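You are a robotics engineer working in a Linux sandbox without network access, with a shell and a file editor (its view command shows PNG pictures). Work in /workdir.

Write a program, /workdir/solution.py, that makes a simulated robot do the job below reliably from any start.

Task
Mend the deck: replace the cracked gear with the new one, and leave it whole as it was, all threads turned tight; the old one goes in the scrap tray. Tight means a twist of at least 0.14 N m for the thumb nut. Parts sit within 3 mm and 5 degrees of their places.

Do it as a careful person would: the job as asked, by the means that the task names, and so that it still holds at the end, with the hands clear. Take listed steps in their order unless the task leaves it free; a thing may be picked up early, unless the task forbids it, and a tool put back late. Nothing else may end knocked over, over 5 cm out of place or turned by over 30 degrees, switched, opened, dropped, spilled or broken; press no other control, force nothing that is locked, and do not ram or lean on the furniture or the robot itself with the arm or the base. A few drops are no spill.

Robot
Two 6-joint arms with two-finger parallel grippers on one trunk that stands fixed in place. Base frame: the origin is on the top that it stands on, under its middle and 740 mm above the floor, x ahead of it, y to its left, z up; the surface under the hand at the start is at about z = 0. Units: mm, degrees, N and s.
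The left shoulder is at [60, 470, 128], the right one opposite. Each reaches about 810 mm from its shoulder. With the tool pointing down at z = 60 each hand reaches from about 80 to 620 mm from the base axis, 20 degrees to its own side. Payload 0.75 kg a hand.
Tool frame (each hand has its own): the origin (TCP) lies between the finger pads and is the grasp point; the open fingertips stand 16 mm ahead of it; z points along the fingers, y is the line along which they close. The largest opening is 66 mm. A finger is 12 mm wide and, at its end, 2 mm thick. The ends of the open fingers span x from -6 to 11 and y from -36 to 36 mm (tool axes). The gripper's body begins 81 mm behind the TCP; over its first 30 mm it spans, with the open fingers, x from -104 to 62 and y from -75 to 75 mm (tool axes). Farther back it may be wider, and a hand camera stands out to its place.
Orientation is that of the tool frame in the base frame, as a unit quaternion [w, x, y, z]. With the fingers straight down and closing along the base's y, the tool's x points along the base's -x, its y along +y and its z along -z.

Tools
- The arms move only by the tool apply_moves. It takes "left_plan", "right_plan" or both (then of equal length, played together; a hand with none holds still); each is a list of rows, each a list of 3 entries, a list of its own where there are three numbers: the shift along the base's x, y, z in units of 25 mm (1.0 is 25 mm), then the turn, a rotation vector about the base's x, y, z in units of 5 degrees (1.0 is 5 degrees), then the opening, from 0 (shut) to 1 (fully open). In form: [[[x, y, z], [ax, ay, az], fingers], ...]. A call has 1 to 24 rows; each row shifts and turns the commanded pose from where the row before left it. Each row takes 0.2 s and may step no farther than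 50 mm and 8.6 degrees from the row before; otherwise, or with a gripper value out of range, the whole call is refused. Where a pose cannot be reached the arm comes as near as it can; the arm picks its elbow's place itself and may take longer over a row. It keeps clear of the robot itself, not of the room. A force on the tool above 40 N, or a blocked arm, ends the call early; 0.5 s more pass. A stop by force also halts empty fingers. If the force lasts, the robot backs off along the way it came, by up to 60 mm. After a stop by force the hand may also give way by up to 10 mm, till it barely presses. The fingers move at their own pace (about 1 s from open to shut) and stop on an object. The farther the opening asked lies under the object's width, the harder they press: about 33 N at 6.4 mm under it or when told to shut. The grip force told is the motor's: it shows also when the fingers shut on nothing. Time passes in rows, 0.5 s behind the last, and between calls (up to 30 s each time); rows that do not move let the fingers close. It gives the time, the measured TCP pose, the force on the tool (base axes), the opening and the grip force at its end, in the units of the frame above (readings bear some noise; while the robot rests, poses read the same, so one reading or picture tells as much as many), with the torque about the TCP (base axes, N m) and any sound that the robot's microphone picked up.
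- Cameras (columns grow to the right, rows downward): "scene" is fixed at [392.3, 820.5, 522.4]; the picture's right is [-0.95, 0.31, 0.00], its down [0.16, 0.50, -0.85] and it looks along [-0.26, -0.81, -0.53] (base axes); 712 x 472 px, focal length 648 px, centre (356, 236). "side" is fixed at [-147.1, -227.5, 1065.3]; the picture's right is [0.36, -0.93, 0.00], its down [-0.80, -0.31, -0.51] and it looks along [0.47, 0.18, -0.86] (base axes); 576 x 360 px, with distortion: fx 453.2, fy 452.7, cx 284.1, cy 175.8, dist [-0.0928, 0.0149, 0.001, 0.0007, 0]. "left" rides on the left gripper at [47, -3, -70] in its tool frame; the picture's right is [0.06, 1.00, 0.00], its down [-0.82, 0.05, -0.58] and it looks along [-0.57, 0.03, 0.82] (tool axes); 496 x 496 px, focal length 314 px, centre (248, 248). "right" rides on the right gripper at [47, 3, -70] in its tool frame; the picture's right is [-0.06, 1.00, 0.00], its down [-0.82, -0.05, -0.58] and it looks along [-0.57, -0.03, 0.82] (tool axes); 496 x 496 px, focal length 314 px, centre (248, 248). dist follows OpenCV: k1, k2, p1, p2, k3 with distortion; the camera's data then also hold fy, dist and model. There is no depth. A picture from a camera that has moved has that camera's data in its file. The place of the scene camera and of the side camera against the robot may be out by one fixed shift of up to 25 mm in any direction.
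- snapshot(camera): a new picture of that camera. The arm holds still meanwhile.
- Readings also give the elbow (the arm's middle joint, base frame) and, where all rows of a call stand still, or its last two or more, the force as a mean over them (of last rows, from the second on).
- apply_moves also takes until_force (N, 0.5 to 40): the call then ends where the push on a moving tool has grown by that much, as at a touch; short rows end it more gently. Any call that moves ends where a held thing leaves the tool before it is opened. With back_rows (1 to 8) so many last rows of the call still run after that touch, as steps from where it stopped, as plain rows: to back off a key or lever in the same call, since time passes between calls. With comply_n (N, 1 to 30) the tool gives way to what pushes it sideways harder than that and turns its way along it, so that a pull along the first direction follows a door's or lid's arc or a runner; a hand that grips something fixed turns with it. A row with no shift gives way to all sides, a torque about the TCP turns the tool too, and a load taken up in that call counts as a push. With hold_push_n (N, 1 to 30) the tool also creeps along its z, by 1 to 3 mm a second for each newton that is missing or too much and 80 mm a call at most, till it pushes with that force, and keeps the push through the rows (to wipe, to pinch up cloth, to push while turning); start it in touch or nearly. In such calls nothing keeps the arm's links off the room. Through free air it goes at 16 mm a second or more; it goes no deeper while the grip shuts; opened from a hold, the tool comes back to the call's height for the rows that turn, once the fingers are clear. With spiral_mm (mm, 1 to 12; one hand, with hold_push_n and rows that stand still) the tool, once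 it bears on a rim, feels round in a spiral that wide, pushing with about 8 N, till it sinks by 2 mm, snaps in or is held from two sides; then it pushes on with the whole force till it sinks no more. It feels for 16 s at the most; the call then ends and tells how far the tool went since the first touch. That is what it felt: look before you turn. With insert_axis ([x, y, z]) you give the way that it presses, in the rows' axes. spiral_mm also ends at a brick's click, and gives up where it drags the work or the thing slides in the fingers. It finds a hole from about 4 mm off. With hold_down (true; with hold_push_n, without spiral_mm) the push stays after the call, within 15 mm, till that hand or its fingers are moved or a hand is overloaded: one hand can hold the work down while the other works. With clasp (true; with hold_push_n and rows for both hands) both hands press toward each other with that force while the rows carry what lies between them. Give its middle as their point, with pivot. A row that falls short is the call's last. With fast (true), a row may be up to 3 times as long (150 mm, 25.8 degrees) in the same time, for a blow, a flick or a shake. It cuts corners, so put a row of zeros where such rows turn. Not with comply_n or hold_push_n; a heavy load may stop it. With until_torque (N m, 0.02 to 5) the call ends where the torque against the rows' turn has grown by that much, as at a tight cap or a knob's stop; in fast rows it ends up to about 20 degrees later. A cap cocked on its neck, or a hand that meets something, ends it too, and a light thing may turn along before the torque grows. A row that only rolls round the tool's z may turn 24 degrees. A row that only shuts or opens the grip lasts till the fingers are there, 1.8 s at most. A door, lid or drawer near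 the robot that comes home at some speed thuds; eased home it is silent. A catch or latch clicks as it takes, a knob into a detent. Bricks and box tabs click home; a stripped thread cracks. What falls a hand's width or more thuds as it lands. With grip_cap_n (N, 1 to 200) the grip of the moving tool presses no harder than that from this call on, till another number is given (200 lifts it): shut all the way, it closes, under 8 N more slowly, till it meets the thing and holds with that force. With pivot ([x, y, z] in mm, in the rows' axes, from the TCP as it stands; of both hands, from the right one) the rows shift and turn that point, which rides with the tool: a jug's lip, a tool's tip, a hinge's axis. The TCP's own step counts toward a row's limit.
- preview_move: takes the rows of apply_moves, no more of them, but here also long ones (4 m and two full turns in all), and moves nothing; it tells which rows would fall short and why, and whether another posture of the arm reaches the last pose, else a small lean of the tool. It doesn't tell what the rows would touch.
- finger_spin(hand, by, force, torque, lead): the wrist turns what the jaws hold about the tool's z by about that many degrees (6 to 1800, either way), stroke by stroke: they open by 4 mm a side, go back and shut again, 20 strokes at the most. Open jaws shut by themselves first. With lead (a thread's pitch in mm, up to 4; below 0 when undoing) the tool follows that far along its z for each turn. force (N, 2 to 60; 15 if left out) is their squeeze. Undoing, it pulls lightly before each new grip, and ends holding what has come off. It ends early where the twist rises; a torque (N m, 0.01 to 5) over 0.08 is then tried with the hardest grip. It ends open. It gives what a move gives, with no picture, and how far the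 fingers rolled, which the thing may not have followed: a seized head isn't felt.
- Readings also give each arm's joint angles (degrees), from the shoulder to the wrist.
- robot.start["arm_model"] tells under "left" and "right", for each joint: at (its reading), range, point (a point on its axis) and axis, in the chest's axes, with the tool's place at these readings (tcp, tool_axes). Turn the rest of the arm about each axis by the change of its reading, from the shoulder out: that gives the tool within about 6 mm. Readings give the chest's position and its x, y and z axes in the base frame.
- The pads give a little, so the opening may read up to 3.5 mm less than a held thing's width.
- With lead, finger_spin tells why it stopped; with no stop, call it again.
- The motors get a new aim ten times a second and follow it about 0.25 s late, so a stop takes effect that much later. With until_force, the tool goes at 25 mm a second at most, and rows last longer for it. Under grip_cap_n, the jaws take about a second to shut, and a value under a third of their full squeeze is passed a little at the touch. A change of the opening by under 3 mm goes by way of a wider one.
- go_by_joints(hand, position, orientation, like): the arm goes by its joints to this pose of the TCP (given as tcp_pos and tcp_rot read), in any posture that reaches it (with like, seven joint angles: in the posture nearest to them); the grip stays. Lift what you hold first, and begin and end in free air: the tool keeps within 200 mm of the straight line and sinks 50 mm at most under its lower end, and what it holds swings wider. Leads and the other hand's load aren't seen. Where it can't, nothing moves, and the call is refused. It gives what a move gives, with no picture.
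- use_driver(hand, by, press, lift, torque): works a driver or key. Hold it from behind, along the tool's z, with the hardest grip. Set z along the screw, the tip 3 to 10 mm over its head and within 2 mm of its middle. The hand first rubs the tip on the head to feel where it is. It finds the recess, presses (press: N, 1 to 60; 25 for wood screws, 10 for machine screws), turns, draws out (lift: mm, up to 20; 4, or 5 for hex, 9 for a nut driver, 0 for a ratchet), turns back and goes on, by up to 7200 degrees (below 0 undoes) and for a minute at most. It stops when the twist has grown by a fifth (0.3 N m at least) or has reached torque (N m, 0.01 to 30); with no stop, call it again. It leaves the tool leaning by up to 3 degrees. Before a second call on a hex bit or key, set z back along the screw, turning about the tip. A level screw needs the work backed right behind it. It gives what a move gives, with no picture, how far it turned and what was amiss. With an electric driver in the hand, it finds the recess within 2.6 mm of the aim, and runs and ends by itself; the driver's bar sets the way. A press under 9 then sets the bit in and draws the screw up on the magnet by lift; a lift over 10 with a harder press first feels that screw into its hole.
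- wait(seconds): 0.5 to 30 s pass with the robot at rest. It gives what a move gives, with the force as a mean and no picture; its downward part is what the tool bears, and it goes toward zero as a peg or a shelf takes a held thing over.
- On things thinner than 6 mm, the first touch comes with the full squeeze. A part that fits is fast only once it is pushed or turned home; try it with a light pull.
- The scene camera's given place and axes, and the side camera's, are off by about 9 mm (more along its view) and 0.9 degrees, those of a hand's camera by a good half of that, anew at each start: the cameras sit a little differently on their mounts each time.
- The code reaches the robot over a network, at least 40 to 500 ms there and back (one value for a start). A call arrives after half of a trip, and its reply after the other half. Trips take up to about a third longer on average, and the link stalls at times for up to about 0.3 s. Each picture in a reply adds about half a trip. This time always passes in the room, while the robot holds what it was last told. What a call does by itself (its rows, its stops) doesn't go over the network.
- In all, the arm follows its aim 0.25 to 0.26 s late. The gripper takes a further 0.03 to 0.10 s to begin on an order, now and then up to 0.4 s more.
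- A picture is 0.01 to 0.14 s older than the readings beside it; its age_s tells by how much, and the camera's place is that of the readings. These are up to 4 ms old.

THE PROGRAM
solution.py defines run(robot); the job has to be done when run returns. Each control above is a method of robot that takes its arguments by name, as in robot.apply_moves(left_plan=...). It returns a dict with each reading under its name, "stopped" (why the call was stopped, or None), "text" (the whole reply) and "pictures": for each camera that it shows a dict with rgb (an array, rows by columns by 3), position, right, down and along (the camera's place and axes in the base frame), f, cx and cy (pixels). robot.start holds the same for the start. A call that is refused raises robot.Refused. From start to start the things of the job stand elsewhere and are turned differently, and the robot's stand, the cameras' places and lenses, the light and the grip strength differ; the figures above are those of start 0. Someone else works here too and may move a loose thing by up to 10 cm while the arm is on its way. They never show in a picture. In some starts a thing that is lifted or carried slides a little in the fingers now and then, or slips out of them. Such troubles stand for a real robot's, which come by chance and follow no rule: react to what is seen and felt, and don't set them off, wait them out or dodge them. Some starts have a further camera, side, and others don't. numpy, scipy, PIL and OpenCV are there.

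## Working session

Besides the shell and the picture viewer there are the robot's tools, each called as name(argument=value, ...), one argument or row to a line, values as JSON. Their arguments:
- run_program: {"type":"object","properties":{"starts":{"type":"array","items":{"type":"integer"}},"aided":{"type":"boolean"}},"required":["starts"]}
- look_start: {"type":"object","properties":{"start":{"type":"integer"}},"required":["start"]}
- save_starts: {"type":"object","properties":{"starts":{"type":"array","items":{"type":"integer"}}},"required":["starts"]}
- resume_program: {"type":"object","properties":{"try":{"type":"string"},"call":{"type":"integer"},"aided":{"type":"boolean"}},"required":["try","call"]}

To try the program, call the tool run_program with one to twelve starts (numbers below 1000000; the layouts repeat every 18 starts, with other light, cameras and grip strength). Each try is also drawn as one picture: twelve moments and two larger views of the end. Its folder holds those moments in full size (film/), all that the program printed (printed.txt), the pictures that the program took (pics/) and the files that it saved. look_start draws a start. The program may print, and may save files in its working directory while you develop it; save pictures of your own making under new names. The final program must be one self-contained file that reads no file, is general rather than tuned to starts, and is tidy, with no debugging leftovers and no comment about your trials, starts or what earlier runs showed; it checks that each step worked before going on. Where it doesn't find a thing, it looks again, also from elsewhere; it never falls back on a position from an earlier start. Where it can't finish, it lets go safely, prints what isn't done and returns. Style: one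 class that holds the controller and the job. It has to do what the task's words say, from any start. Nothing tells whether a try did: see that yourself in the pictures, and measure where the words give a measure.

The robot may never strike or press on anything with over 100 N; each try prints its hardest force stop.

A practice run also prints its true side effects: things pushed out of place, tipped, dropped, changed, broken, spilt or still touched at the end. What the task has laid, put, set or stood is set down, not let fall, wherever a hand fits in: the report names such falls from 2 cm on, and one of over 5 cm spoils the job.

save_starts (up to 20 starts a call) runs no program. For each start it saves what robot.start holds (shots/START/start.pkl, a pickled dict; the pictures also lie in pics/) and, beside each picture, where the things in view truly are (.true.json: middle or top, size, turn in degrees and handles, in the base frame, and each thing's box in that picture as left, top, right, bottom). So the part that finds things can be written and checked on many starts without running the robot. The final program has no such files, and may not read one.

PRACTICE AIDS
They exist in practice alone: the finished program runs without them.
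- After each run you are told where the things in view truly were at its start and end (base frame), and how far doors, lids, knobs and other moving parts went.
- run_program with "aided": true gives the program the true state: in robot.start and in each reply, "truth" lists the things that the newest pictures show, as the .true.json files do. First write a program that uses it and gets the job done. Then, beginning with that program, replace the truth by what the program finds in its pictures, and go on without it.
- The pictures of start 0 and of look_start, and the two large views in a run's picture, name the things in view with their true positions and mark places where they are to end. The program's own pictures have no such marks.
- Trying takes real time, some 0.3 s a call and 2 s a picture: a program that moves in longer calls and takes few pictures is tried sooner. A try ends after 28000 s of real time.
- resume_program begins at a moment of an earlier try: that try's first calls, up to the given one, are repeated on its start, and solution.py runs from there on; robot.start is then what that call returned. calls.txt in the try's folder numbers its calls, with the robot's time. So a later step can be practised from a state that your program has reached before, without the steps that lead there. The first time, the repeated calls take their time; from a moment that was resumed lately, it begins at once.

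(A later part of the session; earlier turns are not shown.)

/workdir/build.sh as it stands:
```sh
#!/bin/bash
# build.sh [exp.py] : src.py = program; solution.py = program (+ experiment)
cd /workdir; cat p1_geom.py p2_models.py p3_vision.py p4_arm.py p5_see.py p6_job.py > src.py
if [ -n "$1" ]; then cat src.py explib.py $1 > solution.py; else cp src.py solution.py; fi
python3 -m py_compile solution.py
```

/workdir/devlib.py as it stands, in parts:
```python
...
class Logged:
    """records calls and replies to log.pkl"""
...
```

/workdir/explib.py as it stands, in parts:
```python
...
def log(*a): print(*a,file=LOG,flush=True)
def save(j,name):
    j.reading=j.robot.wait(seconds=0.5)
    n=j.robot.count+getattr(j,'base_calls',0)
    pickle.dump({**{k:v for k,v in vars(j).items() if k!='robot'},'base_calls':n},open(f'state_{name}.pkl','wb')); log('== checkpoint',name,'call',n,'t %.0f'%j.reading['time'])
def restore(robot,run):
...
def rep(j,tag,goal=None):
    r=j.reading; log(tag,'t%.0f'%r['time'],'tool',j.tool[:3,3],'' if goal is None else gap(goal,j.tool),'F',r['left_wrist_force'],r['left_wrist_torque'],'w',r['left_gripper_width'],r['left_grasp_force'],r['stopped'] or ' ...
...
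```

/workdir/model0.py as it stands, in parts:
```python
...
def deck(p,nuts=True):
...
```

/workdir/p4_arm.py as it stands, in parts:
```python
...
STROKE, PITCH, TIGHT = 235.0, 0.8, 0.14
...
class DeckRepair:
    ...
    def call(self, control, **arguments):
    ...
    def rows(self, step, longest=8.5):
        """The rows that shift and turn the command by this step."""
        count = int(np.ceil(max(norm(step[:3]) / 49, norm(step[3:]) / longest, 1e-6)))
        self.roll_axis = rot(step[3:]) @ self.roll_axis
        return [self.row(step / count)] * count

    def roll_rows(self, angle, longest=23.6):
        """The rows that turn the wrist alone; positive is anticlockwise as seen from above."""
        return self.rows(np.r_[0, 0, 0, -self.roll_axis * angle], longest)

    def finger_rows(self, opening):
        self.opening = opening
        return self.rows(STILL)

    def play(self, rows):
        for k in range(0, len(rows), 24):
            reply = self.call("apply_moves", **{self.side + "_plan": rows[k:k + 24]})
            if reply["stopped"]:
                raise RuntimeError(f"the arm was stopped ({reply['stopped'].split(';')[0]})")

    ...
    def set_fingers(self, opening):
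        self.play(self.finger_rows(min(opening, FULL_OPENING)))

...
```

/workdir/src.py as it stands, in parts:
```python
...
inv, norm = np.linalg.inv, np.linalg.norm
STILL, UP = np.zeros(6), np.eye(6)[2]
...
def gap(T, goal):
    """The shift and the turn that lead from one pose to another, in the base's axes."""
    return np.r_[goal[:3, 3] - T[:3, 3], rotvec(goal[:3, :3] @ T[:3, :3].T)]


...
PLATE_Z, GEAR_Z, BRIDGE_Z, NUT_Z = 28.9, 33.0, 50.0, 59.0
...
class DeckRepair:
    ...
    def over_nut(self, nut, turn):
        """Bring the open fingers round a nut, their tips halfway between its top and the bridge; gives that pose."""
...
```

run_program(
  starts=[27,28,29,30,31,32,33,34,35],
  aided=true,
)

```text
start 27: the program ran to its end; ended at 876 s after 447 calls; force stops 0; side effects: none; picture: runs/023_start27/film.png
truly, at the start (base frame, mm): tape deck middle [199.0, 29.0, 34.0], turned -36.0 degrees; reel hub middle [191.0, 55.0, 41.0], turned -36.0 degrees; reel hub middle [226.0, 30.0, 41.0], turned -36.0 degrees; gear middle [371.0, 122.0, 8.0], turned -157.0 degrees; gear bridge middle [191.0, 18.0, 55.0], turned -36.0 degrees; thumb nut middle [149.0, 48.0, 65.0], turned -36.0 degrees; thumb nut middle [233.0, -12.0, 65.0], turned -36.0 degrees; cracked gear middle [191.0, 18.0, 41.0], turned -36.0 degrees; scrap tray top [414.0, -50.0, 4.0], turned -150.0 degrees; scrap tray middle [414.0, -50.0, 10.0], turned -150.0 degrees; top frame middle [346.0, -265.0, 13.0], turned -92.0 degrees; leaflet middle [623.0, 98.0, 133.0], turned -90.0 degrees; switch board middle [346.0, -385.0, 6.0], turned -87.0 degrees; leaflet middle [615.0, -405.0, 133.0], turned -90.0 degrees
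truly, at the end (base frame, mm): tape deck middle [197.0, 31.0, 34.0], turned -38.0 degrees; reel hub middle [190.0, 57.0, 41.0], turned -38.0 degrees; reel hub middle [223.0, 31.0, 41.0], turned -38.0 degrees; gear middle [188.0, 20.0, 41.0], turned -59.0 degrees; gear bridge middle [188.0, 19.0, 54.0], turned -38.0 degrees; thumb nut middle [147.0, 52.0, 65.0], turned 95.0 degrees; thumb nut middle [229.0, -12.0, 65.0], turned 115.0 degrees; cracked gear middle [424.0, -59.0, 12.0], turned -145.0 degrees; scrap tray top [414.0, -50.0, 4.0], turned -150.0 degrees; scrap tray middle [414.0, -50.0, 10.0], turned -150.0 degrees; keypad case middle [346.0, -510.0, 13.0], turned -90.0 degrees; switch board middle [346.0, -385.0, 6.0], turned -87.0 degrees; top frame middle [346.0, -265.0, 13.0], turned -92.0 degrees; leaflet middle [615.0, -405.0, 133.0], turned -90.0 degrees; leaflet middle [623.0, 98.0, 133.0], turned -90.0 degrees
the new gear was lost from sight: trying again
the arm was stopped (stopped in row 13 (left hand): the held thing left the tool): trying again
the arm was stopped (stopped in row 10 (left hand): the held thing left the tool): trying again
The deck is mended.

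start 28: the program ran to its end; ended at 839 s after 399 calls; force stops 0; side effects: none; picture: runs/023_start28/film.png
truly, at the start (base frame, mm): tape deck middle [220.0, 249.0, 34.0], turned -63.0 degrees; reel hub middle [225.0, 275.0, 41.0], turned -63.0 degrees; reel hub middle [244.0, 237.0, 41.0], turned -63.0 degrees; gear middle [356.0, 221.0, 8.0], turned -13.0 degrees; gear bridge middle [208.0, 243.0, 55.0], turned -63.0 degrees; thumb nut middle [184.0, 289.0, 65.0], turned -63.0 degrees; thumb nut middle [231.0, 196.0, 65.0], turned -63.0 degrees; cracked gear middle [208.0, 243.0, 41.0], turned -63.0 degrees; scrap tray top [350.0, 24.0, 4.0], turned 128.0 degrees; keypad case middle [296.0, -410.0, 13.0], turned -90.0 degrees; leaflet middle [565.0, -305.0, 133.0], turned -90.0 degrees; switch board middle [296.0, -285.0, 6.0], turned -87.0 degrees; leaflet middle [552.0, 200.0, 133.0], turned -96.0 degrees; top frame middle [296.0, -165.0, 13.0], turned -92.0 degrees; scrap tray middle [350.0, 24.0, 10.0], turned 128.0 degrees
truly, at the end (base frame, mm): tape deck middle [208.0, 244.0, 34.0], turned -67.0 degrees; reel hub middle [214.0, 270.0, 41.0], turned -67.0 degrees; reel hub middle [231.0, 231.0, 41.0], turned -67.0 degrees; gear middle [195.0, 238.0, 41.0], turned 19.0 degrees; gear bridge middle [195.0, 238.0, 54.0], turned -67.0 degrees; thumb nut middle [175.0, 286.0, 65.0], turned 77.0 degrees; thumb nut middle [215.0, 190.0, 65.0], turned 76.0 degrees; cracked gear middle [349.0, 23.0, 12.0], turned -148.0 degrees; scrap tray top [350.0, 24.0, 4.0], turned 128.0 degrees; keypad case middle [296.0, -410.0, 13.0], turned -90.0 degrees; leaflet middle [565.0, -305.0, 133.0], turned -90.0 degrees; switch board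 middle [296.0, -285.0, 6.0], turned -87.0 degrees; scrap tray middle [350.0, 24.0, 10.0], turned 128.0 degrees; leaflet middle [552.0, 200.0, 133.0], turned -96.0 degrees; top frame middle [296.0, -165.0, 13.0], turned -92.0 degrees
the arm was stopped (stopped in row 12 (left hand): the held thing left the tool): trying again
a thumb nut isn't tight enough: trying again
the arm was stopped (stopped in row 9 (left hand): the held thing left the tool): trying again
the arm was stopped (stopped in row 13 (left hand): the held thing left the tool): trying again
The deck is mended.

start 29: the program ran to its end; ended at 721 s after 362 calls; force stops 0; side effects: none; picture: runs/023_start29/film.png
truly, at the start (base frame, mm): tape deck middle [265.0, 154.0, 34.0], turned -49.0 degrees; reel hub middle [263.0, 180.0, 41.0], turned -49.0 degrees; reel hub middle [291.0, 148.0, 41.0], turned -49.0 degrees; gear middle [225.0, -2.0, 8.0], turned 52.0 degrees; gear bridge middle [255.0, 145.0, 55.0], turned -49.0 degrees; thumb nut middle [221.0, 184.0, 65.0], turned -49.0 degrees; thumb nut middle [289.0, 105.0, 65.0], turned -49.0 degrees; cracked gear middle [255.0, 145.0, 41.0], turned -49.0 degrees; scrap tray top [353.0, -130.0, 4.0], turned -135.0 degrees; scrap tray middle [353.0, -130.0, 10.0], turned -135.0 degrees; leaflet middle [548.0, -12.0, 133.0], turned -90.0 degrees; top frame middle [296.0, -315.0, 13.0], turned -92.0 degrees; switch board middle [296.0, -435.0, 6.0], turned -87.0 degrees
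truly, at the end (base frame, mm): tape deck middle [255.0, 165.0, 34.0], turned -54.0 degrees; reel hub middle [255.0, 192.0, 41.0], turned -54.0 degrees; reel hub middle [280.0, 158.0, 41.0], turned -54.0 degrees; gear middle [244.0, 157.0, 41.0], turned 161.0 degrees; gear bridge middle [244.0, 157.0, 54.0], turned -54.0 degrees; thumb nut middle [213.0, 199.0, 65.0], turned 97.0 degrees; thumb nut middle [275.0, 115.0, 65.0], turned 83.0 degrees; cracked gear middle [356.0, -134.0, 12.0], turned -153.0 degrees; scrap tray top [353.0, -130.0, 4.0], turned -135.0 degrees; switch board middle [296.0, -435.0, 6.0], turned -87.0 degrees; keypad case middle [296.0, -560.0, 13.0], turned -90.0 degrees; leaflet middle [548.0, -12.0, 133.0], turned -90.0 degrees; top frame middle [296.0, -315.0, 13.0], turned -92.0 degrees; scrap tray middle [353.0, -130.0, 10.0], turned -135.0 degrees; leaflet middle [565.0, -455.0, 133.0], turned -90.0 degrees
the arm was stopped (stopped in row 13 (left hand): the held thing left the tool): trying again
The deck is mended.

start 30: the program ran to its end; ended at 577 s after 270 calls; force stops 0; side effects: none; picture: runs/023_start30/film.png
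truly, at the start (base frame, mm): tape deck middle [304.0, 123.0, 34.0], turned -90.0 degrees; reel hub middle [320.0, 145.0, 41.0], turned -90.0 degrees; reel hub middle [320.0, 102.0, 41.0], turned -90.0 degrees; gear middle [477.0, 151.0, 8.0], turned 171.0 degrees; gear bridge middle [290.0, 123.0, 55.0], turned -90.0 degrees; thumb nut middle [289.0, 175.0, 65.0], turned -90.0 degrees; thumb nut middle [290.0, 71.0, 65.0], turned -90.0 degrees; cracked gear middle [290.0, 123.0, 41.0], turned -90.0 degrees; scrap tray top [436.0, -102.0, 4.0], turned -96.0 degrees; scrap tray middle [436.0, -102.0, 10.0], turned -96.0 degrees; top frame middle [346.0, -265.0, 13.0], turned -92.0 degrees; leaflet middle [623.0, 78.0, 133.0], turned -89.0 degrees; switch board middle [346.0, -385.0, 6.0], turned -87.0 degrees; leaflet middle [615.0, -405.0, 133.0], turned -90.0 degrees
truly, at the end (base frame, mm): tape deck middle [300.0, 128.0, 34.0], turned -92.0 degrees; reel hub middle [316.0, 148.0, 41.0], turned -92.0 degrees; reel hub middle [315.0, 106.0, 41.0], turned -92.0 degrees; gear middle [477.0, 151.0, 8.0], turned 171.0 degrees; gear bridge middle [162.0, 221.0, 5.0], turned -67.0 degrees; thumb nut middle [198.0, 127.0, 6.0], turned 20.0 degrees; thumb nut middle [199.0, 66.0, 6.0], turned 19.0 degrees; cracked gear middle [243.0, 374.0, 8.0], turned -109.0 degrees; scrap tray top [436.0, -102.0, 4.0], turned -96.0 degrees; keypad case middle [346.0, -510.0, 13.0], turned -90.0 degrees; switch board middle [346.0, -385.0, 6.0], turned -87.0 degrees; top frame middle [346.0, -265.0, 13.0], turned -92.0 degrees; leaflet middle [615.0, -405.0, 133.0], turned -90.0 degrees; ball top middle [294.0, 760.0, 23.0], turned 90.0 degrees
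the scrap tray wasn't found: trying again
the scrap tray wasn't found: trying again
the scrap tray wasn't found: trying again
the cracked gear slipped out of the fingers: trying again
the cracked gear slipped out of the fingers: trying again
Stopped because the cracked gear was lost from sight. Not done: scrapping the cracked gear, fitting the new gear, fitting the bridge, putting the first nut on, tightening the first nut, putting the second nut on, tightening the second nut.

start 31: the program ran to its end; ended at 794 s after 475 calls; force stops 2, the hardest at 40 N; side effects: none; picture: runs/023_start31/film.png
truly, at the start (base frame, mm): tape deck middle [146.0, 268.0, 34.0], turned -92.0 degrees; reel hub middle [162.0, 289.0, 41.0], turned -92.0 degrees; reel hub middle [161.0, 246.0, 41.0], turned -92.0 degrees; gear middle [292.0, 300.0, 8.0], turned 101.0 degrees; gear bridge middle [132.0, 268.0, 55.0], turned -92.0 degrees; thumb nut middle [133.0, 320.0, 65.0], turned -92.0 degrees; thumb nut middle [130.0, 216.0, 65.0], turned -92.0 degrees; cracked gear middle [132.0, 268.0, 41.0], turned -92.0 degrees; scrap tray top [130.0, 45.0, 4.0], turned -79.0 degrees; leaflet middle [465.0, -255.0, 133.0], turned -90.0 degrees; leaflet middle [463.0, 253.0, 133.0], turned -91.0 degrees; keypad case middle [196.0, -360.0, 13.0], turned -90.0 degrees; switch board middle [196.0, -235.0, 6.0], turned -87.0 degrees; top frame middle [196.0, -115.0, 13.0], turned -92.0 degrees
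truly, at the end (base frame, mm): tape deck middle [124.0, 269.0, 34.0], turned -88.0 degrees; reel hub middle [140.0, 291.0, 41.0], turned -89.0 degrees; reel hub middle [141.0, 249.0, 41.0], turned -89.0 degrees; gear middle [111.0, 269.0, 41.0], turned -161.0 degrees; gear bridge middle [111.0, 268.0, 54.0], turned -88.0 degrees; thumb nut middle [109.0, 321.0, 65.0], turned 49.0 degrees; thumb nut middle [112.0, 217.0, 65.0], turned 53.0 degrees; cracked gear middle [131.0, 47.0, 12.0], turned -171.0 degrees; scrap tray top [130.0, 45.0, 4.0], turned -79.0 degrees; leaflet middle [465.0, -255.0, 133.0], turned -90.0 degrees; scrap tray middle [130.0, 45.0, 10.0], turned -79.0 degrees; keypad case middle [196.0, -360.0, 13.0], turned -90.0 degrees; leaflet middle [463.0, 253.0, 133.0], turned -91.0 degrees; switch board middle [196.0, -235.0, 6.0], turned -87.0 degrees; top frame middle [196.0, -115.0, 13.0], turned -92.0 degrees
the arm was stopped (stopped in row 12 (left hand): the held thing left the tool): trying again
the fingers missed the thumb nut: trying again
the arm was stopped (stopped in row 13 (left hand): the held thing left the tool): trying again
the fingers missed the thumb nut: trying again
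the arm was stopped (stopped in row 9 (left hand): the held thing left the tool): trying again
the arm was stopped (stopped in row 7 (left hand): the force on the tool passed its limit at 40 N (the readings are from after the stop)): trying again
the arm was stopped (stopped in row 7 (left hand): the force on the tool passed its limit at 40 N (the readings are from after the stop)): trying again
the arm was stopped (stopped in row 13 (left hand): the held thing left the tool): trying again
The deck is mended.

start 32: the program ran to its end; ended at 772 s after 378 calls; force stops 0; side effects: none; picture: runs/023_start32/film.png
truly, at the start (base frame, mm): tape deck middle [245.0, 78.0, 34.0], turned -80.0 degrees; reel hub middle [257.0, 102.0, 41.0], turned -80.0 degrees; reel hub middle [264.0, 60.0, 41.0], turned -80.0 degrees; gear middle [431.0, 103.0, 8.0], turned 154.0 degrees; gear bridge middle [231.0, 76.0, 55.0], turned -80.0 degrees; thumb nut middle [222.0, 127.0, 65.0], turned -80.0 degrees; thumb nut middle [240.0, 25.0, 65.0], turned -80.0 degrees; cracked gear middle [231.0, 76.0, 41.0], turned -80.0 degrees; scrap tray top [401.0, -87.0, 4.0], turned 170.0 degrees; scrap tray middle [401.0, -87.0, 10.0], turned 170.0 degrees; leaflet middle [613.0, 32.0, 133.0], turned -84.0 degrees; top frame middle [346.0, -365.0, 13.0], turned -92.0 degrees
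truly, at the end (base frame, mm): tape deck middle [242.0, 80.0, 34.0], turned -81.0 degrees; reel hub middle [254.0, 103.0, 41.0], turned -81.0 degrees; reel hub middle [261.0, 61.0, 41.0], turned -81.0 degrees; gear middle [228.0, 78.0, 41.0], turned -107.0 degrees; gear bridge middle [229.0, 77.0, 54.0], turned -81.0 degrees; thumb nut middle [220.0, 129.0, 65.0], turned 59.0 degrees; thumb nut middle [236.0, 26.0, 65.0], turned 65.0 degrees; cracked gear middle [403.0, -93.0, 12.0], turned -149.0 degrees; scrap tray top [401.0, -87.0, 4.0], turned 170.0 degrees; scrap tray middle [401.0, -87.0, 10.0], turned 170.0 degrees; switch board middle [346.0, -485.0, 6.0], turned -87.0 degrees; top frame middle [346.0, -365.0, 13.0], turned -92.0 degrees; keypad case middle [346.0, -610.0, 13.0], turned -90.0 degrees; leaflet middle [613.0, 32.0, 133.0], turned -84.0 degrees; leaflet middle [615.0, -505.0, 133.0], turned -90.0 degrees
the arm was stopped (stopped in row 13 (left hand): the held thing left the tool): trying again
The deck is mended.

start 33: the program ran to its end; ended at 633 s after 342 calls; force stops 5, the hardest at 48 N; side effects: none; picture: runs/023_start33/film.png
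truly, at the start (base frame, mm): tape deck middle [163.0, 256.0, 34.0], turned -73.0 degrees; reel hub middle [172.0, 281.0, 41.0], turned -73.0 degrees; reel hub middle [185.0, 241.0, 41.0], turned -73.0 degrees; gear middle [348.0, 295.0, 8.0], turned 177.0 degrees; gear bridge middle [150.0, 252.0, 55.0], turned -73.0 degrees; thumb nut middle [134.0, 302.0, 65.0], turned -73.0 degrees; thumb nut middle [165.0, 202.0, 65.0], turned -73.0 degrees; cracked gear middle [150.0, 252.0, 41.0], turned -73.0 degrees; scrap tray top [344.0, 198.0, 4.0], turned -101.0 degrees; keypad case middle [246.0, -310.0, 13.0], turned -90.0 degrees; leaflet middle [515.0, -205.0, 133.0], turned -90.0 degrees; leaflet middle [529.0, 349.0, 133.0], turned -90.0 degrees; scrap tray middle [344.0, 198.0, 10.0], turned -101.0 degrees; switch board middle [246.0, -185.0, 6.0], turned -87.0 degrees
truly, at the end (base frame, mm): tape deck middle [156.0, 256.0, 34.0], turned -73.0 degrees; reel hub middle [165.0, 281.0, 41.0], turned -73.0 degrees; reel hub middle [177.0, 240.0, 41.0], turned -72.0 degrees; gear middle [142.0, 251.0, 41.0], turned -75.0 degrees; gear bridge middle [142.0, 251.0, 55.0], turned -73.0 degrees; thumb nut middle [127.0, 301.0, 65.0], turned 70.0 degrees; thumb nut middle [73.0, 159.0, 6.0], turned 6.0 degrees; cracked gear middle [344.0, 198.0, 12.0], turned -135.0 degrees; scrap tray top [344.0, 198.0, 4.0], turned -101.0 degrees; keypad case middle [246.0, -310.0, 13.0], turned -90.0 degrees; leaflet middle [515.0, -205.0, 133.0], turned -90.0 degrees; scrap tray middle [344.0, 198.0, 10.0], turned -101.0 degrees; switch board middle [246.0, -185.0, 6.0], turned -87.0 degrees; leaflet middle [529.0, 349.0, 133.0], turned -90.0 degrees; top frame middle [246.0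, -65.0, 13.0], turned -92.0 degrees
the new gear was lost from sight: trying again
the arm was stopped (stopped in row 13 (left hand): the held thing left the tool): trying again
the arm was stopped (stopped in row 6 (left hand): the force on the tool passed its limit at 40 N (the readings are from after the stop)): trying again
the arm was stopped (stopped in row 7 (left hand): the force on the tool passed its limit at 40 N (the readings are from after the stop)): trying again
the arm was stopped (stopped in row 8 (left hand): the force on the tool passed its limit at 47 N (the readings are from after the stop)): trying again
the arm was stopped (stopped in row 7 (left hand): the force on the tool passed its limit at 40 N (the readings are from after the stop)): trying again
Stopped because the arm was stopped (stopped in row 8 (left hand): the force on the tool passed its limit at 48 N (the readings are from after the stop)). Not done: tightening the first nut, putting the second nut on, tightening the second nut.

start 34: the program ran to its end; ended at 795 s after 398 calls; force stops 0; side effects: none; picture: runs/023_start34/film.png
truly, at the start (base frame, mm): tape deck middle [215.0, 57.0, 34.0], turned -97.0 degrees; reel hub middle [234.0, 76.0, 41.0], turned -97.0 degrees; reel hub middle [229.0, 34.0, 41.0], turned -97.0 degrees; gear middle [475.0, 52.0, 8.0], turned -112.0 degrees; gear bridge middle [201.0, 59.0, 55.0], turned -97.0 degrees; thumb nut middle [208.0, 111.0, 65.0], turned -97.0 degrees; thumb nut middle [195.0, 7.0, 65.0], turned -97.0 degrees; cracked gear middle [201.0, 59.0, 41.0], turned -97.0 degrees; scrap tray top [402.0, -35.0, 4.0], turned -95.0 degrees; scrap tray middle [402.0, -35.0, 10.0], turned -95.0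 degrees; top frame middle [346.0, -265.0, 13.0], turned -92.0 degrees; leaflet middle [619.0, 125.0, 133.0], turned -89.0 degrees; switch board middle [346.0, -385.0, 6.0], turned -87.0 degrees; leaflet middle [615.0, -405.0, 133.0], turned -90.0 degrees; keypad case middle [346.0, -510.0, 13.0], turned -90.0 degrees
truly, at the end (base frame, mm): tape deck middle [207.0, 66.0, 34.0], turned -100.0 degrees; reel hub middle [226.0, 84.0, 41.0], turned -100.0 degrees; reel hub middle [219.0, 42.0, 41.0], turned -100.0 degrees; gear middle [194.0, 68.0, 41.0], turned 59.0 degrees; gear bridge middle [194.0, 68.0, 54.0], turned -100.0 degrees; thumb nut middle [202.0, 120.0, 65.0], turned 42.0 degrees; thumb nut middle [185.0, 17.0, 65.0], turned 43.0 degrees; cracked gear middle [402.0, -37.0, 12.0], turned -145.0 degrees; scrap tray top [402.0, -35.0, 4.0], turned -95.0 degrees; scrap tray middle [402.0, -35.0, 10.0], turned -95.0 degrees; keypad case middle [346.0, -510.0, 13.0], turned -90.0 degrees; switch board middle [346.0, -385.0, 6.0], turned -87.0 degrees; top frame middle [346.0, -265.0, 13.0], turned -92.0 degrees; leaflet middle [615.0, -405.0, 133.0], turned -90.0 degrees
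the arm was stopped (stopped in row 13 (left hand): the held thing left the tool): trying again
The deck is mended.

start 35: the program ran to its end; ended at 451 s after 247 calls; force stops 0; side effects: none; picture: runs/023_start35/film.png
truly, at the start (base frame, mm): tape deck middle [287.0, 230.0, 34.0], turned -113.0 degrees; reel hub middle [310.0, 243.0, 41.0], turned -113.0 degrees; reel hub middle [294.0, 204.0, 41.0], turned -113.0 degrees; gear middle [203.0, 435.0, 8.0], turned -23.0 degrees; gear bridge middle [274.0, 236.0, 55.0], turned -113.0 degrees; thumb nut middle [295.0, 283.0, 65.0], turned -113.0 degrees; thumb nut middle [254.0, 188.0, 65.0], turned -113.0 degrees; cracked gear middle [274.0, 236.0, 41.0], turned -113.0 degrees; scrap tray top [279.0, 23.0, 4.0], turned -83.0 degrees; leaflet middle [498.0, 324.0, 133.0], turned -88.0 degrees; keypad case middle [246.0, -360.0, 13.0], turned -90.0 degrees; leaflet middle [515.0, -255.0, 133.0], turned -90.0 degrees; switch board middle [246.0, -235.0, 6.0], turned -87.0 degrees; top frame middle [246.0, -115.0, 13.0], turned -92.0 degrees
truly, at the end (base frame, mm): tape deck middle [285.0, 233.0, 34.0], turned -113.0 degrees; reel hub middle [308.0, 246.0, 41.0], turned -113.0 degrees; reel hub middle [291.0, 207.0, 41.0], turned -113.0 degrees; gear middle [203.0, 435.0, 8.0], turned -23.0 degrees; gear bridge middle [217.0, 188.0, 35.0], turned -85.0 degrees; thumb nut middle [194.0, 281.0, 6.0], turned 38.0 degrees; thumb nut middle [166.0, 222.0, 6.0], turned 23.0 degrees; cracked gear middle [272.0, 238.0, 41.0], turned -113.0 degrees; scrap tray top [279.0, 23.0, 4.0], turned -83.0 degrees; leaflet middle [498.0, 324.0, 133.0], turned -88.0 degrees; keypad case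 middle [246.0, -360.0, 13.0], turned -90.0 degrees; leaflet middle [515.0, -255.0, 133.0], turned -90.0 degrees; scrap tray middle [279.0, 23.0, 10.0], turned -83.0 degrees; switch board middle [246.0, -235.0, 6.0], turned -87.0 degrees; top frame middle [246.0, -115.0, 13.0], turned -92.0 degrees
the bridge slipped out of the fingers: trying again
the bridge wasn't found: trying again
the bridge wasn't found: trying again
the bridge wasn't found: trying again
the bridge wasn't found: trying again
Stopped because the bridge wasn't found. Not done: taking the bridge off, scrapping the cracked gear, fitting the new gear, fitting the bridge, putting the first nut on, tightening the first nut, putting the second nut on, tightening the second nut.
```

```bash
cd /workdir; grep -n -A45 "checkpoint s09" runs/023_start29/trace.txt | cut -c1-220 | grep -v "fit_deck\|follow"
```

```text
391:== checkpoint s09 call 241 t 464
392- 242 t466 step [4] -> None [226.79 190.03 112.95] F[-0.1, -1.0, -1.0] Tz0.02 w28.8
395- 244 t468 step [4] -> None [225.28 187.68  89.28] F[-0.2, 0.4, 1.1] Tz0.01 w28.8
398- 246 t470 step [5] -> None [224.56 187.57  82.97] F[-0.1, -0.9, 1.1] Tz0.02 w28.8
399- 247 t471 step [5] -> None [224.81 190.14  82.17] F[1.2, -0.5, -0.3] Tz0.02 w28.8
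400- 247 t471 settle [225.55 189.54  82.83  58.05] 1.20 1.80 4 -> None n2 miss [ 0.74 -0.6   0.66 -0.24 -0.08 -0.02]
401- 249 t478 stroke thumb nut -235.00 [ 0.52 -0.42  0.46 -0.16 -0.06 -0.01] -> 0.01 [224.77 189.59  81.35]F[-0.1, -0.1, 0.7] Tz0.02 w28.8
402- 251 t485 stroke thumb nut -235.00 [ 0.54 -0.04  1.04 -0.05 -0.04  0.06] -> 0.02 [225.21 190.63  80.96]F[-0.6, 0.0, -0.1] Tz0.04 w28.8
403- 253 t492 stroke thumb nut -235.00 [ 0.24 -0.77  1.31 -0.21 -0.07  0.14] -> 0.03 [225.12 190.91  80.79]F[-0.6, -0.2, 0.2] Tz0.03 w28.8
405- 254 t492 settle [225.65 191.56  81.95  58.25] 1.20 1.80 4 -> None n0 miss [ 0.2  -0.06  1.48 -0.48 -0.22  0.18]
406- 256 t499 stroke thumb nut -235.00 [ 0.14 -0.04  1.04 -0.33 -0.16  0.13] -> 0.04 [226.36 191.15  80.85]F[0.3, -0.7, 0.6] Tz-0.01 w28.8
407- 258 t505 stroke thumb nut -235.00 [-0.5   0.28  0.77 -0.13 -0.07  0.09] -> 0.01 [225.29 191.14  80.58]F[0.1, -1.4, -0.3] Tz-0.02 w28.8
408- 260 t512 stroke thumb nut -235.00 [ 0.25  0.29  0.96 -0.09 -0.13 -0.11] -> 0.05 [225.63 192.07  80.88]F[0.3, -0.3, -0.9] Tz0.0 w28.8
409- 262 t519 stroke thumb nut -235.00 [ 0.02 -0.36  0.74 -0.17 -0.05 -0.07] -> 0.03 [225.24 192.16  81.25]F[0.5, 0.0, -1.4] Tz0.02 w28.8
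411- 263 t519 settle [224.86 192.78  80.8   58.24] 1.20 1.80 4 -> None n0 miss [-0.14 -0.28  0.13 -0.28 -0.18 -0.26]
412- 265 t526 stroke thumb nut -235.00 [-0.1  -0.19  0.09 -0.19 -0.12 -0.18] -> 0.02 [224.49 191.3   81.98]F[1.7, 0.3, -0.6] Tz0.02 w28.4
413- 267 t533 stroke thumb nut -235.00 [ 0.26  1.04 -0.83  0.15  0.01  0.11] -> 0.03 [225.24 191.83  81.89]F[0.5, -1.9, 0.5] Tz0.0 w28.8
414- 269 t540 stroke thumb nut -235.00 [-0.27  0.66 -0.76  0.12  0.07  0.08] -> 0.25 [225.07 192.29  81.97]F[0.7, -0.4, -0.5] Tz0.02 w28.8
416- 270 t540 settle [224.75 193.23  80.48  58.26] 1.20 1.80 4 -> None n0 miss [-0.39  0.19 -1.58  0.05  0.1   0.32]
417- 272 t544 stroke thumb nut -45 [-0.27  0.14 -1.1   0.03  0.07  0.23] -> 0.14 [224.18 191.91  81.97]F[0.3, -0.9, 0.2] Tz0.03 w29.0
418- 274 t549 stroke thumb nut -45 [ 0.39  0.93 -1.05  0.23  0.12  0.16] -> 0.18 [224.01 193.21  81.81]F[0.3, -0.9, 0.5] Tz-0.01 w29.2
419- 276 t552 stroke thumb nut -45 [ 0.51  0.01 -0.94  0.09 -0.03  0.04] -> 0.17 [225.21 193.26  81.93]F[-0.9, 0.6, 0.1] Tz0.0 w28.8
420- 277 t554 step [6] -> None [225.71 191.81 111.94] F[-0.6, 1.0, -1.5] Tz0.0 w28.8
423- 278 t554 locate [1] thumb nut [224.81 193.25  58.79   0.01   0.07 -50.88] [6] -> [224.83 193.26  59.03   0.2   -0.12 -50.88] 
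424- 278 t554 on_seat thumb nut -> True [('thumb nut', [218.0, 192.0, 65.0], 99.0, 0), ('thumb nut', [140.0, 123.0, 6.0], 18.0, 0)]
425-== checkpoint s10 call 279 t 556
426- 279 t556 hand_over thumb nut [147.96 123.62  -1.08   0.     0.   -75.73] -> [147.96 123.62  15.42 -75.75] 
427- 280 t560 step [16] -> None [148.05 122.78 113.76] F[-0.8, 2.2, -1.4] Tz0.01 w36.8
429- 281 t560 spots view thumb nut [147.96 123.62  -1.08   0.     0.   -75.73] 150 -> [1] ['0.97']
430- 281 t560 seek_part view thumb nut [147.96 123.62  -1.08   0.     0.   -75.73] 150 -> q0.97 n56 
431- 281 t560 hand_over thumb nut [146.93 123.33  -1.08   0.     0.    -0.  ] -> [146.93 123.33  15.42 -75.92] 
432- 282 t561 step [2] -> None [147.88 121.84 113.91] F[1.1, -1.1, -0.6] Tz0.03 w36.8
434- 283 t563 step [4] -> None [148.83 121.25  56.28] F[-0.5, -0.2, 1.1] Tz-0.01 w36.8
436- 284 t563 locate [1] thumb nut [146.93 123.33  -1.08   0.     0.    -0.  ] [6] -> [147.31 123.42  -0.96   0.01  -0.    -0.47] 
```

```bash
cd /workdir && for s in 27 28 31 32 33 34; do echo "== $s"; sed -n '/checkpoint s09/,$p' runs/023_start$s/trace.txt | grep " stroke \|checkpoint" | awk '{ if ($1=="==") printf "\n[%s] ", $3; else if ($0 ~ /RAISED/) printf "%s:%s ", $6, ($0 ~ /left the tool/ ? "LEFT" : ($0 ~ /force/ ? "FORCE":"MISS")); else { for(i=1;i<=NF;i++) if ($i=="->") printf "%s:%s ", $6, $(i+1) } }'; echo; done
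```

```text
== 27

[s09] -235.00:0.04 -235.00:0.05 -235.00:0.01 -235.00:0.02 -235.00:0.01 -235.00:0.01 -235.00:0.00 -235.00:0.01 -235.00:0.02 -235.00:LEFT 
[t02] -235.00:LEFT 
[t03] -235.00:0.22 -45:0.09 -45:0.08 -45:0.22 
[s10] 
[s11] -235.00:0.00 -235.00:0.01 -235.00:0.03 -235.00:0.04 -235.00:0.03 -235.00:0.01 -235.00:0.01 -235.00:0.00 -235.00:0.01 -235.00:0.22 -45:0.21 -45:0.19 -45:0.19 
[s12] 
== 28

[s09] -235.00:0.02 -235.00:0.03 -235.00:0.01 -235.00:0.06 -235.00:0.05 -235.00:0.04 -235.00:0.05 -235.00:0.02 -235.00:0.03 -235.00:LEFT 
[t01] -235.00:0.21 -45:0.14 -45:0.22 -45:0.18 
[s10] 
[s11] -235.00:0.03 -235.00:0.02 -235.00:0.03 -235.00:0.05 -235.00:0.01 -235.00:0.01 -235.00:0.00 -235.00:0.02 -235.00:0.00 -235.00:0.17 -45:0.13 -45:0.07 -45:0.07 
[t02] -235.00:LEFT 
[t03] -235.00:LEFT 
[t04] -235.00:0.25 -45:0.24 -45:0.17 -45:0.19 
[s12] 
== 31

[s09] -235.00:0.02 -235.00:0.06 -235.00:0.02 -235.00:0.04 -235.00:0.08 -235.00:0.03 -235.00:0.03 -235.00:0.02 -235.00:0.06 -235.00:LEFT 
[t01] -235.00:MISS 
[t02] -235.00:LEFT 
[t03] -235.00:MISS 
[t04] -235.00:0.19 -45:0.17 -45:0.19 -45:0.19 
[s10] 
[s11] -235.00:0.00 -235.00:0.01 -235.00:0.01 -235.00:0.05 -235.00:0.03 -235.00:0.00 -235.00:0.02 -235.00:0.00 -235.00:0.00 -235.00:0.08 -235.00:LEFT 
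[t05] -235.00:FORCE 
[t06] -235.00:FORCE 
[t07] -235.00:LEFT 
[t08] -235.00:0.29 -45:0.21 -45:0.26 -45:0.23 
[s12] 
== 32

[s09] -235.00:0.01 -235.00:0.03 -235.00:0.01 -235.00:0.02 -235.00:0.01 -235.00:0.04 -235.00:0.01 -235.00:0.01 -235.00:0.02 -235.00:LEFT 
[t01] -235.00:0.21 -45:0.26 -45:0.25 -45:0.18 
[s10] 
[s11] -235.00:0.04 -235.00:0.02 -235.00:0.02 -235.00:0.02 -235.00:0.03 -235.00:0.02 -235.00:0.05 -235.00:0.03 -235.00:0.02 -235.00:0.34 -45:0.22 -45:0.20 -45:0.20 
[s12] 
== 33

[s09] -235.00:0.03 -235.00:0.03 -235.00:0.05 -235.00:0.02 -235.00:0.06 -235.00:0.02 -235.00:0.00 -235.00:0.03 -235.00:0.00 -235.00:LEFT 
[t02] -235.00:FORCE 
[t03] -235.00:FORCE 
[t04] -235.00:FORCE 
[t05] -235.00:FORCE 
[t06] -235.00:FORCE 
[fail] 
== 34

[s09] -235.00:0.02 -235.00:0.01 -235.00:0.02 -235.00:0.00 -235.00:0.01 -235.00:0.02 -235.00:0.03 -235.00:0.05 -235.00:0.01 -235.00:0.17 -45:0.24 -45:0.13 -45:0.07 
[s10] 
[s11] -235.00:0.03 -235.00:0.01 -235.00:0.01 -235.00:0.05 -235.00:0.01 -235.00:0.05 -235.00:0.02 -235.00:0.00 -235.00:0.03 -235.00:LEFT 
[t01] -235.00:0.21 -45:0.15 -45:0.17 -45:0.24 
[s12] 
```

```bash
cd /workdir && sed -n '/checkpoint s09/,$p' runs/023_start33/trace.txt | grep -v "fit_deck\|follow\| step " | cut -c1-260 | head -50
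```

```text
== checkpoint s09 call 254 t 463
 259 t469 settle [129.48 307.66  82.56  50.66] 1.20 1.80 4 -> None n1 miss [ 0.19  0.72  0.85  0.08 -0.28  0.06]
 261 t476 stroke thumb nut -235.00 [ 0.13  0.5   0.59  0.06 -0.19  0.05] -> 0.03 [128.68 308.43  80.6 ]F[-0.1, -0.3, -0.3] Tz0.04 w28.5
 263 t482 stroke thumb nut -235.00 [ 0.56 -0.54  1.37 -0.18  0.01  0.07] -> 0.03 [129.3  309.25  80.91]F[0.1, -1.0, -0.3] Tz0.02 w28.9
 265 t489 stroke thumb nut -235.00 [ 0.12 -1.11  1.16 -0.23 -0.13  0.25] -> 0.05 [129.02 308.44  82.25]F[-0.9, 1.1, 0.5] Tz0.03 w28.9
 269 t494 settle [127.77 309.49  81.76  50.38] 1.20 1.80 4 -> None n3 miss [-0.71 -0.05 -0.96  0.05  0.09 -0.12]
 271 t502 stroke thumb nut -235.00 [-0.5  -0.04 -0.67  0.04  0.06 -0.09] -> 0.02 [127.68 310.85  79.34]F[2.0, -0.4, 0.6] Tz0.0 w28.9
 273 t509 stroke thumb nut -235.00 [ 0.06 -0.95  1.69 -0.15 -0.22  0.61] -> 0.06 [126.4  310.62  79.47]F[0.1, 0.2, -0.3] Tz0.02 w28.9
 275 t516 stroke thumb nut -235.00 [ 0.96 -0.79  1.6  -0.27 -0.09  0.02] -> 0.02 [128.3  310.18  80.82]F[0.5, 1.4, -0.1] Tz-0.02 w28.7
 277 t522 stroke thumb nut -235.00 [-0.37 -0.48  0.65 -0.03 -0.08 -0.02] -> 0.00 [128.01 309.38  81.85]F[0.0, -1.0, 0.2] Tz-0.03 w28.7
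 280 t526 settle [126.7  312.05  80.75  50.38] 1.20 1.80 4 -> None n2 miss [ 0.57  0.55 -0.76  0.32  0.11  0.08]
 282 t533 stroke thumb nut -235.00 [ 0.4   0.38 -0.53  0.22  0.07  0.05] -> 0.03 [127.15 312.22  79.48]F[0.1, 0.5, 0.4] Tz0.06 w28.9
 284 t539 stroke thumb nut -235.00 [-0.32 -0.11  0.89 -0.07 -0.05  0.25] -> 0.00 [127.07 312.84  79.59]F[-0.1, -0.9, -0.3] Tz0.01 w28.9
   !! stopped in row 13 (left hand): the held thing left the tool; the commanded pose is now the measured one ['stopped in row 13 (left hand): the held thing left the tool; the commanded pose is now the measured one']
 285 t543 stroke thumb nut -235.00 [-0.26 -0.55  0.81 -0.12 -0.05  0.25] RAISED the arm was stopped (stopped in row 13 (left hand): the held thing left the tool)
== checkpoint t02 call 286 t 544
 287 t546 set_fingers 10.00 -> None [132.92 315.69  80.56]F[-0.9, 0.7, -0.3] Tz0.01 w10.1 g0.0
 290 t550 find_deck -> None 
   truth [('tape deck', [152.0, 260.0, 34.0], -72.0, 0), ('gear', [139.0, 256.0, 41.0], -74.0, 0), ('gear bridge', [139.0, 256.0, 55.0], -72.0, 0), ('thumb nut', [123.0, 305.0, 65.0], 73.0, 0), ('thumb nut', [73.0, 159.0, 6.0], 6.0, 0), ('cracked gear', [344.0
 295 t559 settle [119.86 307.84  80.16  47.75] 1.20 1.80 4 -> None n1 miss [-0.02  0.55 -0.27 -0.13 -0.23 -0.05]
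   !! stopped in row 6 (left hand): the force on the tool passed its limit at 40 N (the readings are from after the stop); the commanded pose is now the measured one ['stopped in row 6 (left hand): the force on the tool passed its limit at 40 N (the readings a
 296 t561 stroke thumb nut -235.00 [-0.01  0.39 -0.19 -0.09 -0.16 -0.03] RAISED the arm was stopped (stopped in row 6 (left hand): the force on the tool passed its limit at 40 N (the readings are from after the stop))
== checkpoint t03 call 297 t 562
 298 t563 set_fingers 24.60 -> None [112.72 308.85  79.46]F[0.4, 1.1, 0.9] Tz0.0 w24.5 g0.1
 301 t567 find_deck -> None 
   truth [('tape deck', [153.0, 261.0, 34.0], -72.0, 0), ('gear', [140.0, 257.0, 41.0], -75.0, 0), ('gear bridge', [139.0, 256.0, 55.0], -72.0, 0), ('thumb nut', [123.0, 306.0, 65.0], 72.0, 0), ('thumb nut', [73.0, 159.0, 6.0], 6.0, 0), ('cracked gear', [344.0
 306 t576 settle [120.27 308.32  80.22  47.93] 1.20 1.80 4 -> None n1 miss [ 0.94 -0.75  0.01 -0.02 -0.03 -0.25]
   !! stopped in row 7 (left hand): the force on the tool passed its limit at 40 N (the readings are from after the stop); the commanded pose is now the measured one ['stopped in row 7 (left hand): the force on the tool passed its limit at 40 N (the readings a
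 307 t578 stroke thumb nut -235.00 [ 0.65 -0.52  0.01 -0.01 -0.02 -0.17] RAISED the arm was stopped (stopped in row 7 (left hand): the force on the tool passed its limit at 40 N (the readings are from after the stop))
== checkpoint t04 call 308 t 579
 309 t580 set_fingers 24.40 -> None [113.06 309.8   79.82]F[-0.5, 0.4, 0.0] Tz0.03 w24.5 g0.1
 312 t584 find_deck -> None 
   truth [('tape deck', [153.0, 261.0, 34.0], -72.0, 0), ('gear', [140.0, 257.0, 41.0], -75.0, 0), ('gear bridge', [139.0, 257.0, 55.0], -72.0, 0), ('thumb nut', [123.0, 306.0, 65.0], 71.0, 0), ('thumb nut', [73.0, 159.0, 6.0], 6.0, 0), ('cracked gear', [344.0
 317 t593 settle [120.37 308.6   80.23  47.99] 1.20 1.80 4 -> None n1 miss [-0.96 -0.03 -0.72  0.04  0.13 -0.02]
   !! stopped in row 8 (left hand): the force on the tool passed its limit at 47 N (the readings are from after the stop); the commanded pose is now the measured one ['stopped in row 8 (left hand): the force on the tool passed its limit at 47 N (the readings a
 318 t596 stroke thumb nut -235.00 [-0.67 -0.02 -0.51  0.03  0.09 -0.01] RAISED the arm was stopped (stopped in row 8 (left hand): the force on the tool passed its limit at 47 N (the readings are from after the stop))
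== checkpoint t05 call 319 t 597
 320 t598 set_fingers 10.00 -> None [110.95 318.34  81.7 ]F[0.3, -1.0, -0.3] Tz0.02 w10.1 g0.0
 323 t602 find_deck -> None 
   truth [('tape deck', [153.0, 261.0, 34.0], -72.0, 0), ('gear', [140.0, 257.0, 41.0], -75.0, 0), ('gear bridge', [139.0, 256.0, 55.0], -72.0, 0), ('thumb nut', [124.0, 306.0, 65.0], 71.0, 0), ('thumb nut', [73.0, 159.0, 6.0], 6.0, 0), ('cracked gear', [344.0
 328 t610 settle [120.71 308.28  80.23  48.06] 1.20 1.80 4 -> None n1 miss [ 0.29  0.77 -0.38  0.14 -0.32 -0.24]
   !! stopped in row 7 (left hand): the force on the tool passed its limit at 40 N (the readings are from after the stop); the commanded pose is now the measured one ['stopped in row 7 (left hand): the force on the tool passed its limit at 40 N (the readings a
 329 t612 stroke thumb nut -235.00 [ 0.21  0.54 -0.26  0.1  -0.23 -0.17] RAISED the arm was stopped (stopped in row 7 (left hand): the force on the tool passed its limit at 40 N (the readings are from after the stop))
== checkpoint t06 call 330 t 613
 331 t615 set_fingers 24.40 -> None [113.83 309.67  79.94]F[-0.7, 0.9, 0.3] Tz0.0 w24.3 g0.0
 334 t619 find_deck -> None 
   truth [('tape deck', [153.0, 261.0, 34.0], -72.0, 0), ('gear', [140.0, 257.0, 41.0], -75.0, 0), ('gear bridge', [140.0, 257.0, 55.0], -73.0, 0), ('thumb nut', [124.0, 306.0, 65.0], 71.0, 0), ('thumb nut', [73.0, 159.0, 6.0], 6.0, 0), ('cracked gear', [344.0
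 339 t628 settle [120.92 308.51  80.22  48.16] 1.20 1.80 4 -> None n1 miss [-0.41  0.23 -0.89  0.12 -0.06 -0.11]
   !! stopped in row 8 (left hand): the force on the tool passed its limit at 48 N (the readings are from after the stop); the commanded pose is now the measured one ['stopped in row 8 (left hand): the force on the tool passed its limit at 48 N (the readings a
 340 t630 stroke thumb nut -235.00 [-0.28  0.16 -0.62  0.08 -0.04 -0.08] RAISED the arm was stopped (stopped in row 8 (left hand): the force on the tool passed its limit at 48 N (the readings are from after the stop))
```

View /workdir/runs/023_start33/film.png

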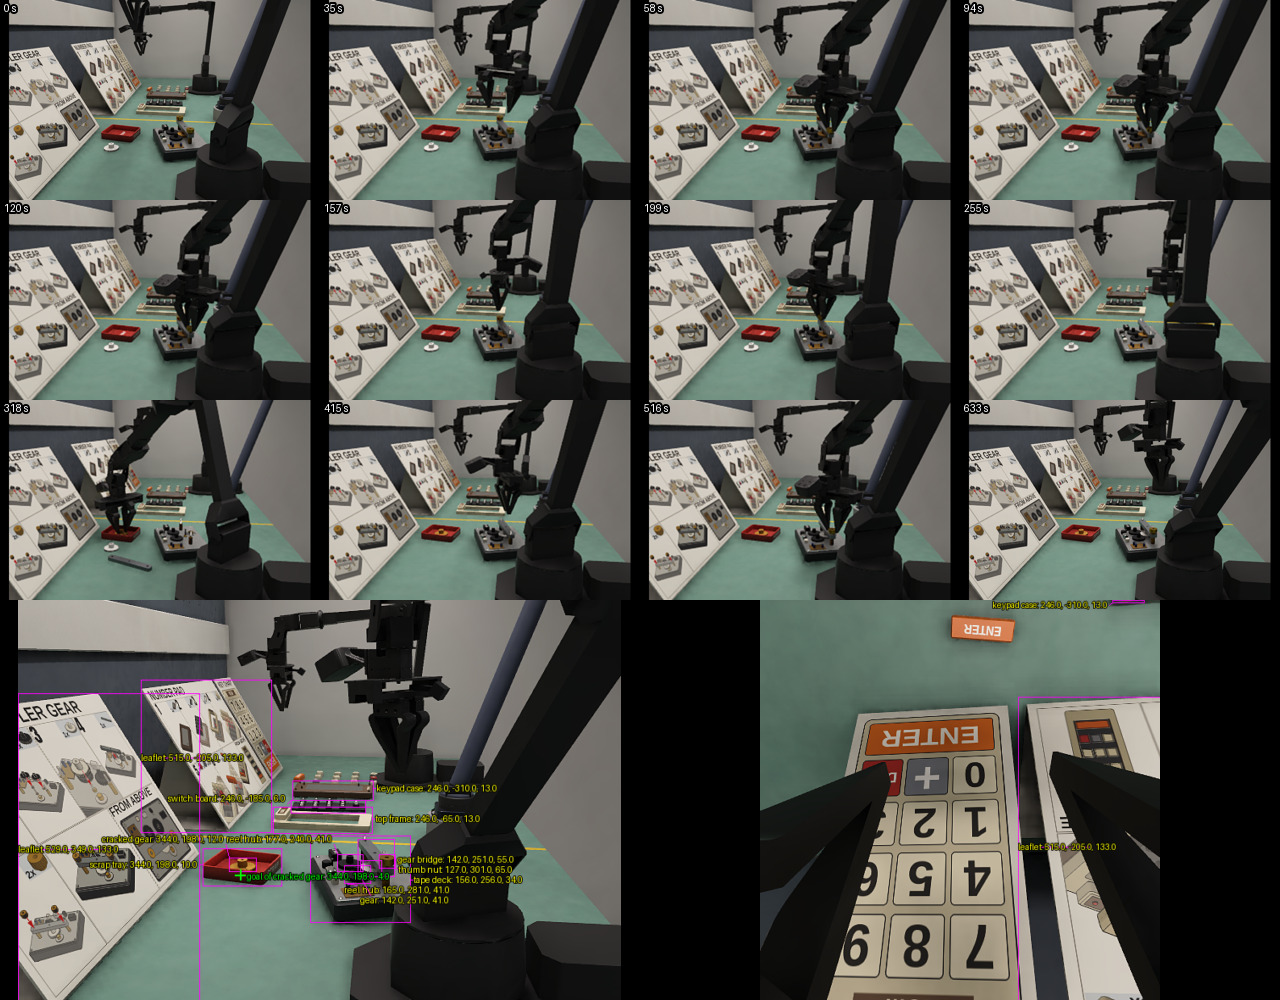

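```bash
cd /workdir && cp -r p?_*.py old/ 2>/dev/null; mkdir -p old/v3 && cp p?_*.py old/v3/ && grep -h "set_fingers 0 " runs/023*/trace.txt | awk '{print $NF}' | sort | uniq -c | awk '{printf "%s ",$2}' | cut -c1-400; echo; for s in 27 28 29 30 31 32 33 34 35; do grep -h "set_fingers 0 " runs/023_start$s/trace.txt | head -1 | awk '{printf "%s ", $NF}'; done
cat > exp14.py <<'EOF'
def nutyaw(j,nut):
    j.robot.snapshot(camera='left')
    p=(j.deck@nut.seat)[:3,3]; T=j.robot.last_truth
    n=[t for t in T if t['name']=='thumb nut' and norm(np.subtract(t['centre'],p)[:2])<25]; d=[t for t in T if t['name']=='tape deck']
    return (n[0]['yaw'] if n else None, n[0]['centre'][2] if n else None, d[0]['yaw'] if d else None)
def run(robot):
    j=restore(Logged(robot),'023_start29')
    nut=j.nuts[0]
    goal=j.over_nut(nut,STROKE/2); log('start',nutyaw(j,nut))
    for k in range(14):
        if k%4==3: goal=j.over_nut(nut,STROKE/2)
        j.play(j.rows(0.7*gap(j.tool,goal))+j.finger_rows(0))
        q0=j.q[5]; t0=j.reading['time']
        r=j.call('apply_moves',left_plan=j.roll_rows(-STROKE)+j.rows(STILL)*2,until_torque=0.08)
        rep(j,'stroke %d turned %.0f dt %.1f'%(k,j.q[5]-q0,r['time']-t0)); log(nutyaw(j,nut))
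        nut.seat[2,3]=max(NUT_Z,nut.seat[2,3]-abs(j.q[5]-q0)/360*PITCH)
        if r['stopped']: break
        j.play(j.finger_rows(nut.width+10)+j.roll_rows(STROKE))
    log(r['text'])
    j.set_fingers(nut.width+10); rep(j,'open'); log(nutyaw(j,nut))
    save(j,'a')
    # loosen by 50 degrees, then tighten by small steps
    goal=j.over_nut(nut,0); j.set_fingers(0)
    for k in range(10):
        j.play(j.roll_rows(6)+j.rows(STILL)*3); rep(j,'undo q%.1f'%j.q[5]); log(nutyaw(j,nut))
    j.set_fingers(nut.width+10); goal=j.over_nut(nut,40); j.set_fingers(0)
    for k in range(22):
        j.play(j.roll_rows(-4)+j.rows(STILL)*3); rep(j,'tight q%.1f'%j.q[5]); log(nutyaw(j,nut))
    j.set_fingers(nut.width+10); log(nutyaw(j,nut))
EOF
./build.sh exp14.py
```

```text
g32.4 g32.6 g32.7 g32.8 g32.9 g33.0 g33.1 g33.2 g33.3 g33.4 g33.5 

g33.3 g32.6 g33.5 g32.9 g32.9 g33.0 g33.2 g33.2 g33.0 
```

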